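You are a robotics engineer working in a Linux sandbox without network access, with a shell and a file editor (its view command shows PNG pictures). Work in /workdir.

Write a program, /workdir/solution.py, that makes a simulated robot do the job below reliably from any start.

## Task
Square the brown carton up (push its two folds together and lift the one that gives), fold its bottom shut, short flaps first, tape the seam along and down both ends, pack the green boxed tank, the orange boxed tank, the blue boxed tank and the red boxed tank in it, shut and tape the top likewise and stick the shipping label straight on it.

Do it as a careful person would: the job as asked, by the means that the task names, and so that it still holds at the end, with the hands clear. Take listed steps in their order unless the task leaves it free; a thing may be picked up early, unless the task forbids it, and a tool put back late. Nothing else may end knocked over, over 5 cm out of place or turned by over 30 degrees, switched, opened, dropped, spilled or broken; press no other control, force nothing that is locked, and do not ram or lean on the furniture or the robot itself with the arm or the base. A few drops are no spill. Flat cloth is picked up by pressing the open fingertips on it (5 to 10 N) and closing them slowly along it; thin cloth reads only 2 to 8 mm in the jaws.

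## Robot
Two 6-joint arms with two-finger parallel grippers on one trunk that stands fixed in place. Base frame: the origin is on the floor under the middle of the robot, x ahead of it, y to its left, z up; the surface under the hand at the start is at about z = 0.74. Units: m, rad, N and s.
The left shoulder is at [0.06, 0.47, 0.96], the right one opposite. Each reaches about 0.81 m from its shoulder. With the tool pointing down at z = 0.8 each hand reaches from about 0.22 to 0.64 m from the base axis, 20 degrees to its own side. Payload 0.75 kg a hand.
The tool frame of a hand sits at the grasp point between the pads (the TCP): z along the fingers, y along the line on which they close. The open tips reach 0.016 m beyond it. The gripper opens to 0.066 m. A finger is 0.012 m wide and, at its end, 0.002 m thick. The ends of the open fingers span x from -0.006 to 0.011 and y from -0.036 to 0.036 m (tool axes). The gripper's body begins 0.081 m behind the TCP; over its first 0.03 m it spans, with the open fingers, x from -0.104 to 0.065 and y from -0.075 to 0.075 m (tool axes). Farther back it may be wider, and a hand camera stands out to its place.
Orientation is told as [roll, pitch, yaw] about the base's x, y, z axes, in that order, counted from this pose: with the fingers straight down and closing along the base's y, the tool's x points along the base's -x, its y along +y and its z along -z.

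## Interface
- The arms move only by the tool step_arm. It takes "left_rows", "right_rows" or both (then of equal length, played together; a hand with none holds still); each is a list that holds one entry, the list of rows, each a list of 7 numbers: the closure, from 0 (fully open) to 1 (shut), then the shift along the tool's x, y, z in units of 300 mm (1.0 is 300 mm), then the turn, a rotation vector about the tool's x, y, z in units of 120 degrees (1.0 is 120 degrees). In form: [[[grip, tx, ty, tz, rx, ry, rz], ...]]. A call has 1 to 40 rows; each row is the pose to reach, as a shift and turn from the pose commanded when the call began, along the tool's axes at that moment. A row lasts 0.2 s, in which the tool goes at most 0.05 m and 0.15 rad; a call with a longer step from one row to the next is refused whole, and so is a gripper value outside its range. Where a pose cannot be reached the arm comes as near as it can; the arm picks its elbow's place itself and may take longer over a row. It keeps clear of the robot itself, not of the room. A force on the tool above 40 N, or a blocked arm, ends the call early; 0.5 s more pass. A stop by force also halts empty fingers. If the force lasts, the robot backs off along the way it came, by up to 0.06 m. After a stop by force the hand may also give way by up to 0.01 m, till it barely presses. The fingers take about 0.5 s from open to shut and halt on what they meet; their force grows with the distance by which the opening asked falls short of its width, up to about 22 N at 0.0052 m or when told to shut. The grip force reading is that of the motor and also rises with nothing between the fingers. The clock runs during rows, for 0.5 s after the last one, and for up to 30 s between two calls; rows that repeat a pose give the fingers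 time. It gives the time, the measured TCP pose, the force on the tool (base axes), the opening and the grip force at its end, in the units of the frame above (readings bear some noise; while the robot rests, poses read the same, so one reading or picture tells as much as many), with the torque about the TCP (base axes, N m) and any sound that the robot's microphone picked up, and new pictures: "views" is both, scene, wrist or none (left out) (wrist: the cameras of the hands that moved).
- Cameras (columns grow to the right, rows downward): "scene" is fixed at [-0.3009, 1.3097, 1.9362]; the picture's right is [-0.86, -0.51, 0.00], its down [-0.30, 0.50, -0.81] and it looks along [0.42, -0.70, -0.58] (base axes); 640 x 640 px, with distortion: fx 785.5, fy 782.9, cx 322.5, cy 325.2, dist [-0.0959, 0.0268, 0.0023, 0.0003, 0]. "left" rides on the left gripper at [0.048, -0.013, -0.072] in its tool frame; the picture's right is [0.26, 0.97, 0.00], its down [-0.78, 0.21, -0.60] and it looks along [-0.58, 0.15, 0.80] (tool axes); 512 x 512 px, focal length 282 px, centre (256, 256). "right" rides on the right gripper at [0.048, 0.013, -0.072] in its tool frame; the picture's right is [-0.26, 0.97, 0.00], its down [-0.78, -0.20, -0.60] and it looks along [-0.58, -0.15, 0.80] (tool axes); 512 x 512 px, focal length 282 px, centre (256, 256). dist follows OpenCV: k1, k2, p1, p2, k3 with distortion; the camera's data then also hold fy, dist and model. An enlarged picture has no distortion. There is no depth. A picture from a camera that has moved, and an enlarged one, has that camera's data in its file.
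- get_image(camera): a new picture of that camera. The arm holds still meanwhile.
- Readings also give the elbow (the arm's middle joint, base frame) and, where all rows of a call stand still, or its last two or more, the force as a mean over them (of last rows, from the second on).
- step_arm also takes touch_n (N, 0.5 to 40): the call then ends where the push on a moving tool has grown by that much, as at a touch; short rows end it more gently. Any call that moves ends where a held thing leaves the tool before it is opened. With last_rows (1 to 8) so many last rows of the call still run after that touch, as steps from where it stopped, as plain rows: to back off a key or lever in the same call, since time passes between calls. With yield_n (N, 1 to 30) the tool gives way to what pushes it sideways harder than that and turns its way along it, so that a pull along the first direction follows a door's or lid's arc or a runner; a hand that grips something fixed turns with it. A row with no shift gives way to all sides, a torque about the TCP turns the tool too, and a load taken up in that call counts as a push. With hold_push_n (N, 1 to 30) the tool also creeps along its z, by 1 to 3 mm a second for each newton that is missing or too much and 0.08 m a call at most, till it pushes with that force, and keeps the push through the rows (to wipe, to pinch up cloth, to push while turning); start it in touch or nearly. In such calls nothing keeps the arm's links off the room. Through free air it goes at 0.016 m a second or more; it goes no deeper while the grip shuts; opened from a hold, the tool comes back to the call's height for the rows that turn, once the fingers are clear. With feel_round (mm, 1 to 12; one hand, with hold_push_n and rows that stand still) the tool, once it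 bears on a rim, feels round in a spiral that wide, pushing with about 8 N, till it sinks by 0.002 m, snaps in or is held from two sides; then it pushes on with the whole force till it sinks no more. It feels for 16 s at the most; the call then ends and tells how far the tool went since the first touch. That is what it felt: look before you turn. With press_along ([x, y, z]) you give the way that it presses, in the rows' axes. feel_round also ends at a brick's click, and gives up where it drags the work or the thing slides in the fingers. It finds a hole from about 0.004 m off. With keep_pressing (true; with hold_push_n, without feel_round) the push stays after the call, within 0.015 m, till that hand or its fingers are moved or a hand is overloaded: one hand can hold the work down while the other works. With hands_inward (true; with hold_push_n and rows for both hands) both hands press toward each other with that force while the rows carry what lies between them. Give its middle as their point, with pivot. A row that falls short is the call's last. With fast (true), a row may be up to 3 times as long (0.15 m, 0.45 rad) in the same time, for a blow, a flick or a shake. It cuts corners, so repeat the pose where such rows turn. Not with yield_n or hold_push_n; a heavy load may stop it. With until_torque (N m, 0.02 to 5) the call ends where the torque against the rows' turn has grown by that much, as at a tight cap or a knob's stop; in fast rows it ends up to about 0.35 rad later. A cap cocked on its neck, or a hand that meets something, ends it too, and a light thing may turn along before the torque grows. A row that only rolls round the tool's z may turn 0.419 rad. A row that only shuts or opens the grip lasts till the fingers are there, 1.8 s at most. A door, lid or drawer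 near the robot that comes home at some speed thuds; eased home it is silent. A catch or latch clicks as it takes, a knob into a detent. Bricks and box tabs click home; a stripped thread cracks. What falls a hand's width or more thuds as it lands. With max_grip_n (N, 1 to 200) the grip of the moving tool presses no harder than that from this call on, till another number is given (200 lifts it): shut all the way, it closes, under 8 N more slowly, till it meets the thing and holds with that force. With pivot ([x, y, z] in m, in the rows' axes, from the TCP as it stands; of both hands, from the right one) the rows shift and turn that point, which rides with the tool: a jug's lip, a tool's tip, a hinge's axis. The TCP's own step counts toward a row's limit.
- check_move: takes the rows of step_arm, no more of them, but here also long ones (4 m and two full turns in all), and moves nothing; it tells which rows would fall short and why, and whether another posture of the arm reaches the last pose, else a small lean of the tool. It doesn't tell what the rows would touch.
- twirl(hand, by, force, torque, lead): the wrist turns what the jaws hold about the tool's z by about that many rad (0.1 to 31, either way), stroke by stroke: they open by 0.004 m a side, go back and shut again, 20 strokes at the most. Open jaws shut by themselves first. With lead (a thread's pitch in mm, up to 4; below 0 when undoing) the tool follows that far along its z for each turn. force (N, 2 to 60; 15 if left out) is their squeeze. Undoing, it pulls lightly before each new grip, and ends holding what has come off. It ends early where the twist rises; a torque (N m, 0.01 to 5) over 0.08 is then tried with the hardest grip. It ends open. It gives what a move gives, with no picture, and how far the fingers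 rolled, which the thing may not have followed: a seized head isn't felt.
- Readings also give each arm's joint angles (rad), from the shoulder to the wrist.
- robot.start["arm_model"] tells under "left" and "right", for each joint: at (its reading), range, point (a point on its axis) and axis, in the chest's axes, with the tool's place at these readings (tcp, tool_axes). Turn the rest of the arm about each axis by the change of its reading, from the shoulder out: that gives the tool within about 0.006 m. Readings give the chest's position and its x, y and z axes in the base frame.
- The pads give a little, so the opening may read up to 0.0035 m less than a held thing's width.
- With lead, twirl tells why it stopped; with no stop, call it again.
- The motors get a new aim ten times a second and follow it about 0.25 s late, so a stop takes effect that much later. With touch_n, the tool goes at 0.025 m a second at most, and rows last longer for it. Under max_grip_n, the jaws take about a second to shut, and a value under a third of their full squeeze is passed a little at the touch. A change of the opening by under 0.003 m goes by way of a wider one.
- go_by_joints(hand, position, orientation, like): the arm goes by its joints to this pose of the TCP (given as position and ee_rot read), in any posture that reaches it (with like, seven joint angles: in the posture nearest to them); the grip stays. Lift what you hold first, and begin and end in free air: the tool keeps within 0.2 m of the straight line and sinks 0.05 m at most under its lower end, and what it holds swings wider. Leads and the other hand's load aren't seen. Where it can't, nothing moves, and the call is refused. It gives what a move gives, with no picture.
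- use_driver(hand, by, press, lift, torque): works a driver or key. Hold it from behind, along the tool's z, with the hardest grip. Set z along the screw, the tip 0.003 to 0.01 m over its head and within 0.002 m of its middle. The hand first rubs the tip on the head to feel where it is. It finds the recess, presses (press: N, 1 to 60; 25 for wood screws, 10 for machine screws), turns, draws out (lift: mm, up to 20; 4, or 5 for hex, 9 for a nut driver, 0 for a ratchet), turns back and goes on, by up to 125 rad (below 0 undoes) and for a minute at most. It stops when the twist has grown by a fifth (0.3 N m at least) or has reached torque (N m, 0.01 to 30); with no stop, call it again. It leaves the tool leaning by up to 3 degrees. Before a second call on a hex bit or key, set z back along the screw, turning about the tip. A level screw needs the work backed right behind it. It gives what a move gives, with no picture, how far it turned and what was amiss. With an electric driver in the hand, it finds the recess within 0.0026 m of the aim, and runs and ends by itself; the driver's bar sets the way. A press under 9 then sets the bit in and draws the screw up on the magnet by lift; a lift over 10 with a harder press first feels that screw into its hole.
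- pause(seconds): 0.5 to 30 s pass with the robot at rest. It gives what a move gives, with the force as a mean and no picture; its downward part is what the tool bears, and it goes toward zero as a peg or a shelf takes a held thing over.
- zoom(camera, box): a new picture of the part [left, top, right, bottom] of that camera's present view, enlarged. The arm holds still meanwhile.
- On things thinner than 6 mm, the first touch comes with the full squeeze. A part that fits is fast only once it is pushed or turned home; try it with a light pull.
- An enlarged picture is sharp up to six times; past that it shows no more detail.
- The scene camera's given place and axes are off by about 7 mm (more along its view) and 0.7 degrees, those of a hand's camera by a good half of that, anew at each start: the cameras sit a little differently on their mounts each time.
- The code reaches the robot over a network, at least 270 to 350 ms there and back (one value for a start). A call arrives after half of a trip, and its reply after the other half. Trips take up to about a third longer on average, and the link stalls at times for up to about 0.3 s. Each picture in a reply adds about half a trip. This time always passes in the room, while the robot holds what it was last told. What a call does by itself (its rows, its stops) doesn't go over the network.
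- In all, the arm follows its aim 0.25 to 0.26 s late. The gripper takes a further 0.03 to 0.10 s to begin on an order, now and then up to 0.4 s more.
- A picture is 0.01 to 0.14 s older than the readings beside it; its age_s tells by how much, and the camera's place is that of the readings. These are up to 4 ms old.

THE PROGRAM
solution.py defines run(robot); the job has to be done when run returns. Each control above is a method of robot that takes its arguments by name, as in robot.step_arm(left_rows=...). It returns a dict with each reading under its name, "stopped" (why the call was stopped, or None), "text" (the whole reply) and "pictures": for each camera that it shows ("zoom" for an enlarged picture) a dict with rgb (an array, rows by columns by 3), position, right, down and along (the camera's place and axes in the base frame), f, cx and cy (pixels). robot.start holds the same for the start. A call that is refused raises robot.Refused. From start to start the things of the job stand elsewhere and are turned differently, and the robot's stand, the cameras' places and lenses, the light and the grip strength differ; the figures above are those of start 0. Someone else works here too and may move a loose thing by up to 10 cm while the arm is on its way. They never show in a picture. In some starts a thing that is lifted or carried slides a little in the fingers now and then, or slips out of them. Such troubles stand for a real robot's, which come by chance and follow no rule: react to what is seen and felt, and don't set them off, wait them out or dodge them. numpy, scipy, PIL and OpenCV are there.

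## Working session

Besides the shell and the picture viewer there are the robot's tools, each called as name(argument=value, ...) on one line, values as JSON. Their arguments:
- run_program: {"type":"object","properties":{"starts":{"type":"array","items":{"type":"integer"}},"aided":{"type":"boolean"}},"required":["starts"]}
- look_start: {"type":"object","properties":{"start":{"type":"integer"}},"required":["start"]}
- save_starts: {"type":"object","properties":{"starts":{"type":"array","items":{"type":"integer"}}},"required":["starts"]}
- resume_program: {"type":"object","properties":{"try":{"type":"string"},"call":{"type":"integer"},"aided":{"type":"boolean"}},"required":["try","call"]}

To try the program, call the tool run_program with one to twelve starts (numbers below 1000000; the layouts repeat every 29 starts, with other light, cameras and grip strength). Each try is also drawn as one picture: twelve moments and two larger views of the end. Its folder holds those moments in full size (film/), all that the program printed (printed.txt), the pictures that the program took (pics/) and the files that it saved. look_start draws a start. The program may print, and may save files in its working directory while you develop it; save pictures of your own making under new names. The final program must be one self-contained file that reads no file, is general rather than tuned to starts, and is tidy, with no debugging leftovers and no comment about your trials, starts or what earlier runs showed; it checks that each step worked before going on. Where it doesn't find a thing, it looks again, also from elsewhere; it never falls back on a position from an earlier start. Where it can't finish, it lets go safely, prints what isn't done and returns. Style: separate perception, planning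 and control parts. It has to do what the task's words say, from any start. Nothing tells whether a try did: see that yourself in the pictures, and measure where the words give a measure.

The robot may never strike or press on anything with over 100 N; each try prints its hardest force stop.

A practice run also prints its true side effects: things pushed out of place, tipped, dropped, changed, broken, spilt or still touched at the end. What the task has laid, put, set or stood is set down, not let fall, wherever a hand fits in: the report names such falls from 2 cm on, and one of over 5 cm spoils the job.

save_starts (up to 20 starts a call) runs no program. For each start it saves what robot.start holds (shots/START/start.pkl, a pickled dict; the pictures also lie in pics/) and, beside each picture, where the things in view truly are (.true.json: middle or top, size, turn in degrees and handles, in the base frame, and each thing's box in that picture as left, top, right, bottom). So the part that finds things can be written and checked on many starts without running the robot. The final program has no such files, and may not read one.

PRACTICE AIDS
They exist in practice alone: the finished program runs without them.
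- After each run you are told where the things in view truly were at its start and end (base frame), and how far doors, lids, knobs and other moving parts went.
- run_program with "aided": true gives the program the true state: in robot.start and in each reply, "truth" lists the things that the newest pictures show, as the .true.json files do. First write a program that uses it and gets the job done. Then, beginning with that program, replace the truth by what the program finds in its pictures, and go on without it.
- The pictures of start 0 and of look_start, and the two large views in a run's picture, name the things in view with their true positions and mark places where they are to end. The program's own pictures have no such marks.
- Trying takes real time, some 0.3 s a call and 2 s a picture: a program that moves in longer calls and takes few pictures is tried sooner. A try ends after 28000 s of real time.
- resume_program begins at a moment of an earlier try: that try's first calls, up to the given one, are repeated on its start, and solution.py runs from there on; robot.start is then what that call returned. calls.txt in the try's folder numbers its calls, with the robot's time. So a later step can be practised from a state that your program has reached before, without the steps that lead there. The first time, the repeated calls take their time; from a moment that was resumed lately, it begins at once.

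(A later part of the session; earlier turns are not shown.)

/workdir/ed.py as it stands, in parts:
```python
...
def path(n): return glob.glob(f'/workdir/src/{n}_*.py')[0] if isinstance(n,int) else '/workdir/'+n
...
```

View /tmp/m.png

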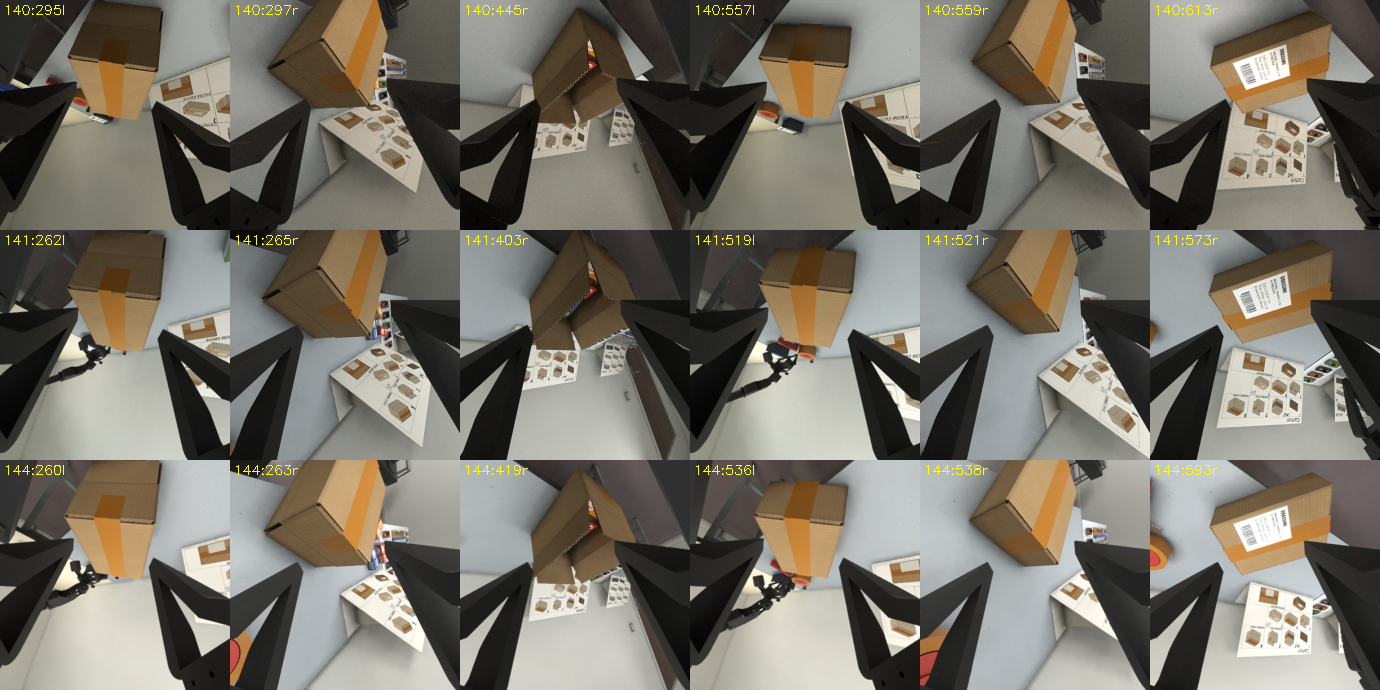

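View /tmp/m2.png

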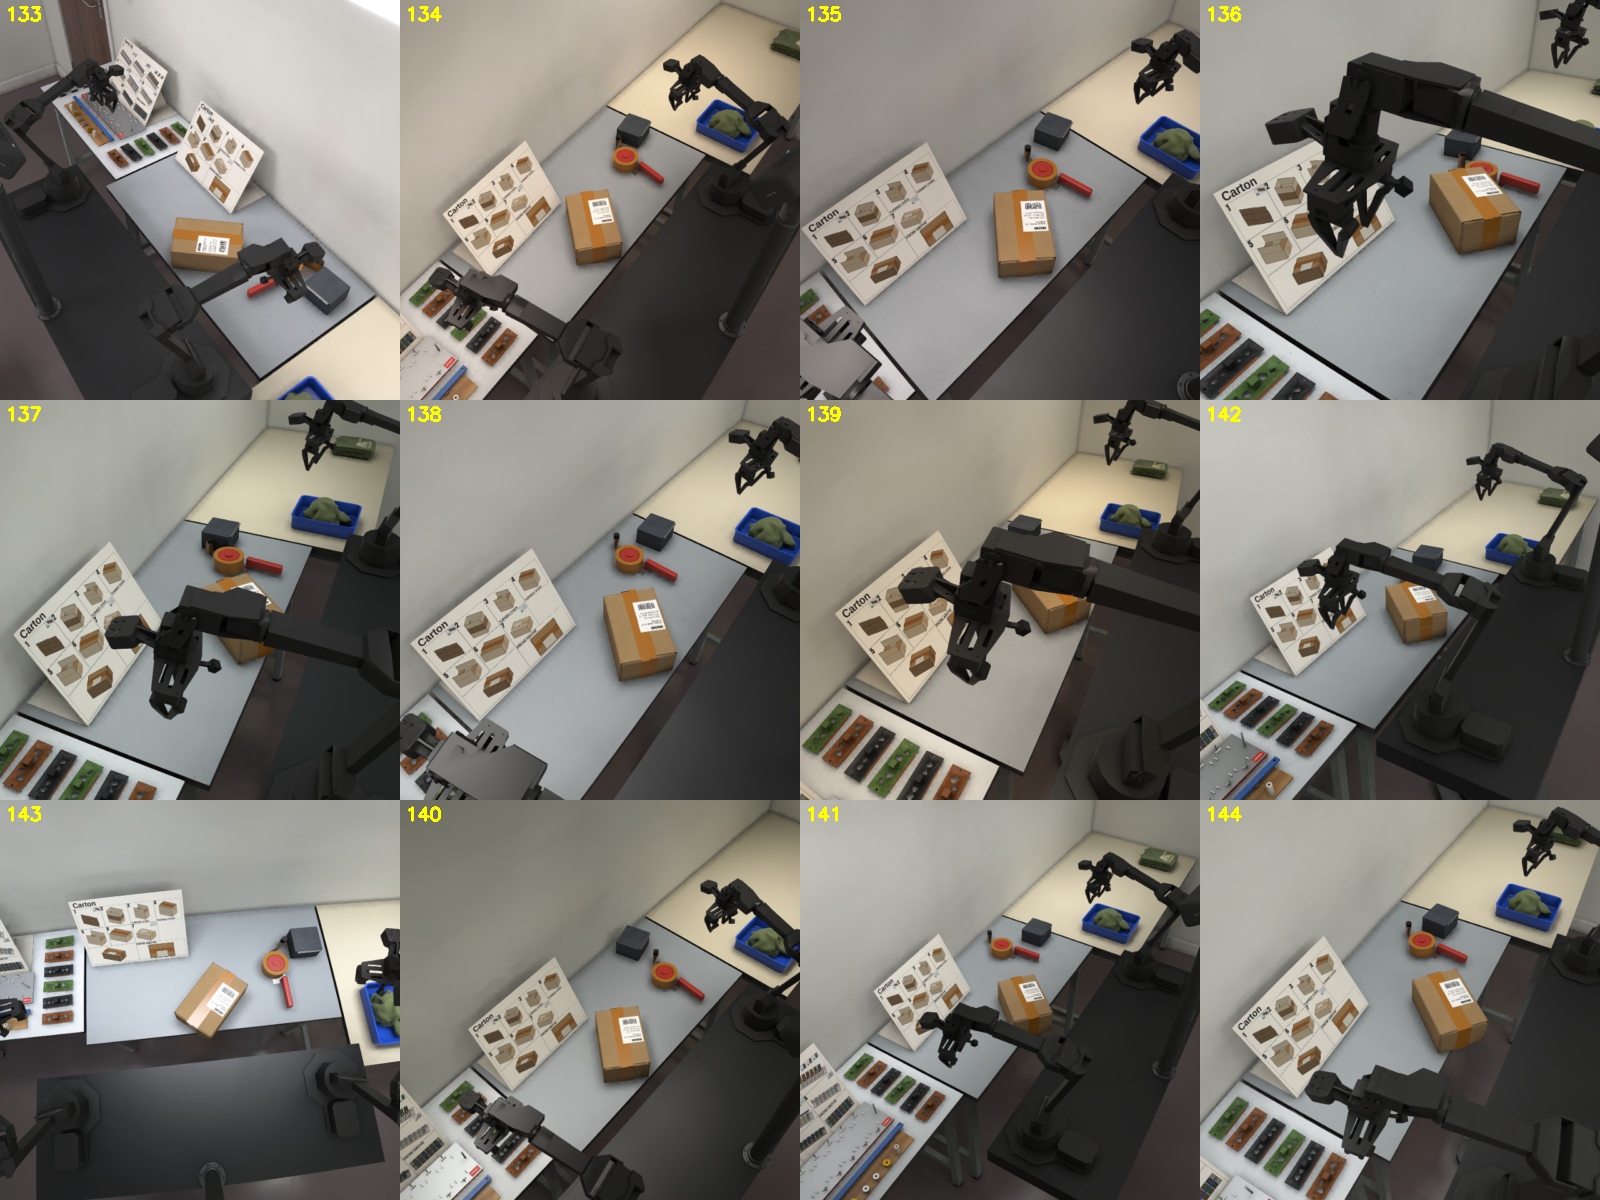

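```bash
cd /workdir; cmp solution.py runs/083_start144/solution.py && cmp solution.py runs/082_start133/solution.py && echo same; grep -n "open(\|pickle\|truth" solution.py | head -3; python3 - <<'E'
import glob,os,cv2,numpy as np
rows=[]
for d,a,b in (('082_start136',350,471),('082_start137',310,428),('082_start142',296,502),('083_start144',310,419)):
    fs=[f for f in sorted(glob.glob(f'runs/{d}/pics/*.png')) if a<int(os.path.basename(f)[:3])<b]
    print(d,' '.join(os.path.basename(f)[:5] for f in fs))
    n={int(os.path.basename(f)[:3]) for f in fs}
    fs=[f for f in fs if not ({int(os.path.basename(f)[:3])+k for k in (-1,1)}&n)]
    ims=[]
    for f in fs:
        im=cv2.resize(cv2.imread(f),(160,160),interpolation=cv2.INTER_AREA); cv2.putText(im,d[-3:]+':'+os.path.basename(f)[:5],(2,155),0,.4,(0,255,255),1); ims.append(im)
    ims+=[np.zeros((160,160,3),np.uint8)]*(-len(ims)%10)
    rows+=[np.hstack(ims[k:k+10]) for k in range(0,len(ims),10)]
cv2.imwrite('/tmp/m.png',np.vstack(rows))
E
```

```text
same
082_start136 358_l 367_r 379_l 387_r 395_r 404_l 416_r 419_l 421_l 423_l 432_r 440_r 448_l 458_r 470_l
082_start137 321_l 328_r 341_l 347_r 356_r 364_l 374_r 378_l 380_l 382_l 388_r 396_r 405_l 414_r 427_l
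082_start142 298_l 301_r 303_r 305_r 324_r 326_r 328_r 331_l 332_r 344_l 345_r 359_l 360_r 363_l 364_r 374_l 375_r 386_l 399_r 401_l 403_l 405_l 414_r 427_l 436_r 445_r 453_l 462_r 471_r 479_l 488_r 501_l
083_start144 318_r 330_l 338_r 346_r 354_l 364_r 372_r 381_l 392_r 394_l 396_l 398_l 406_r 418_l
```

View /tmp/m.png

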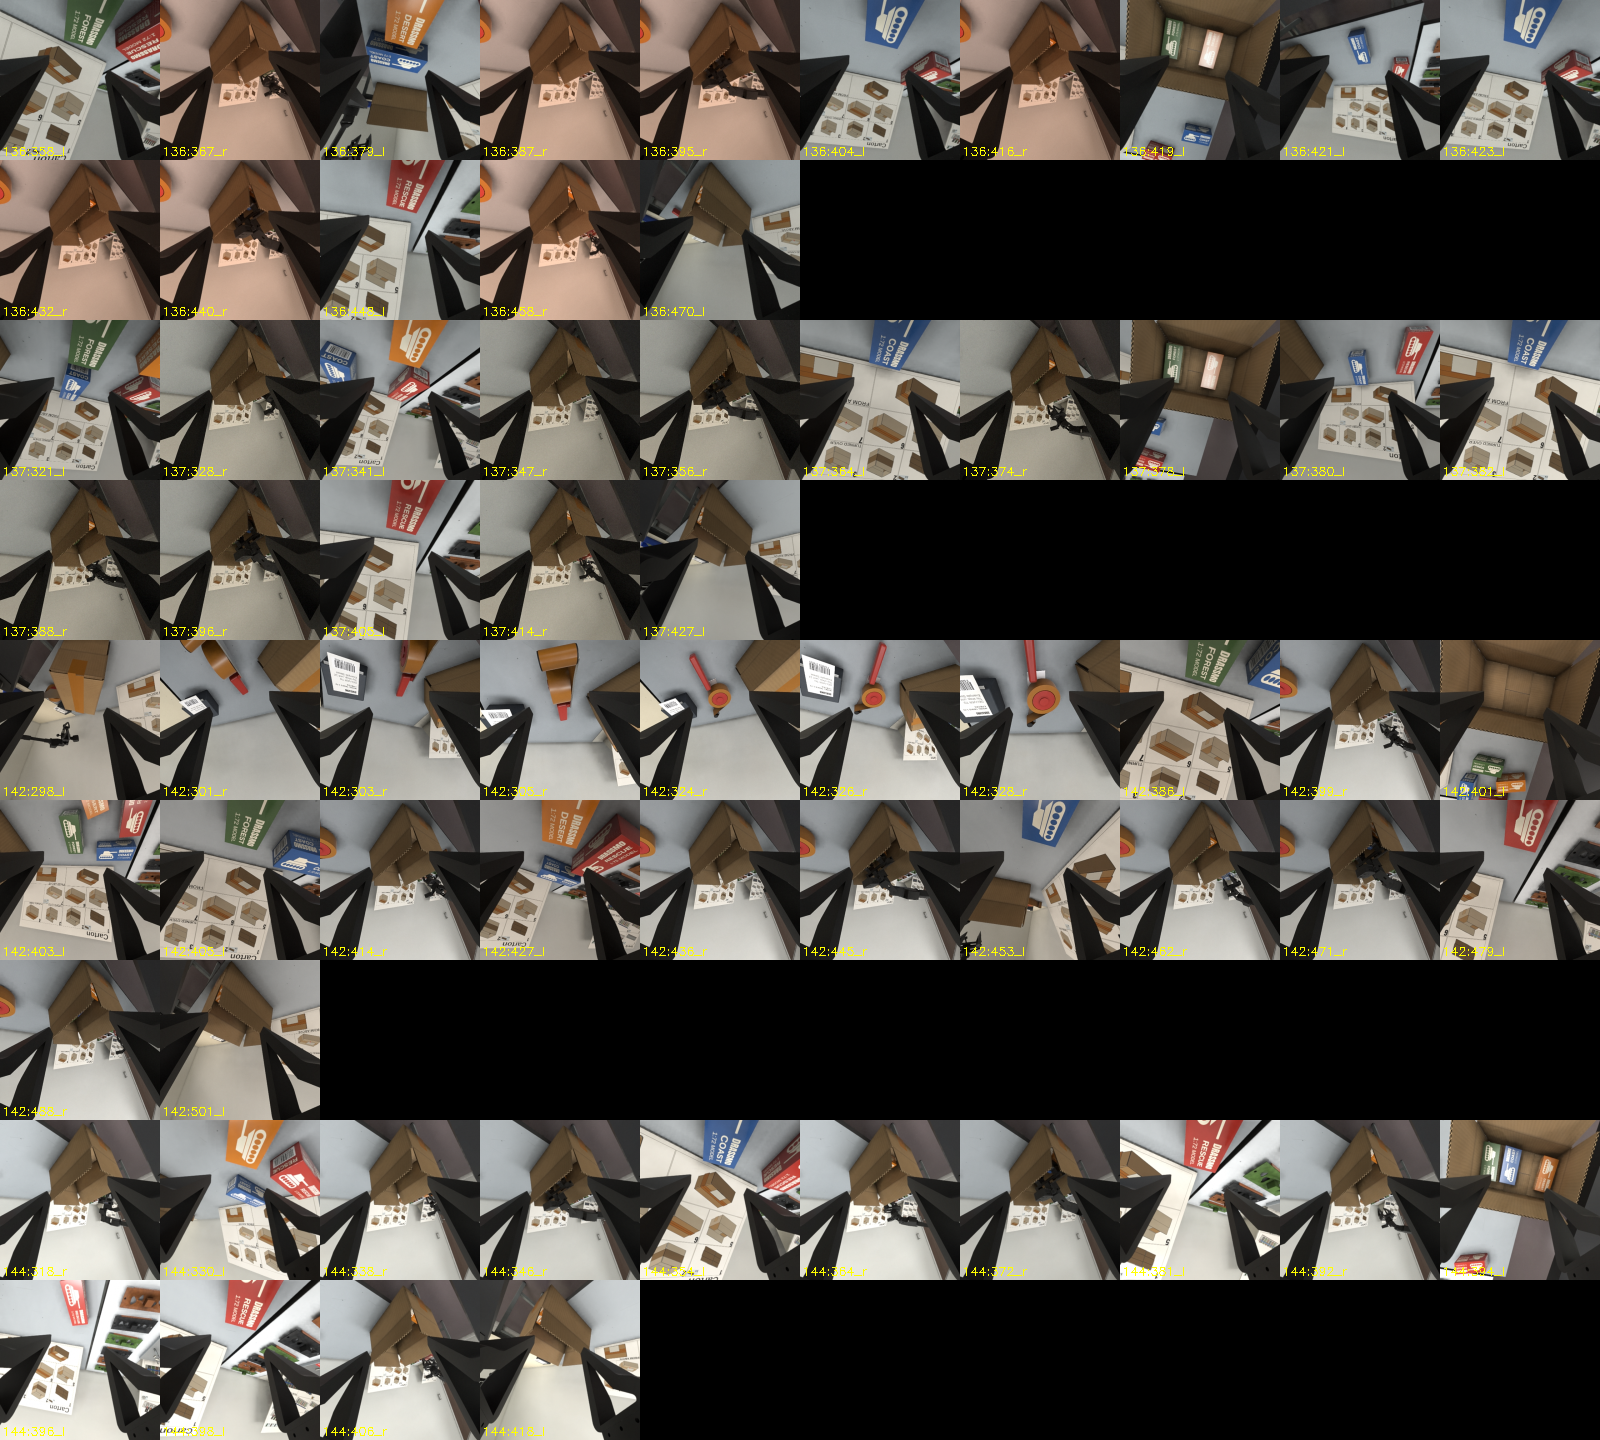

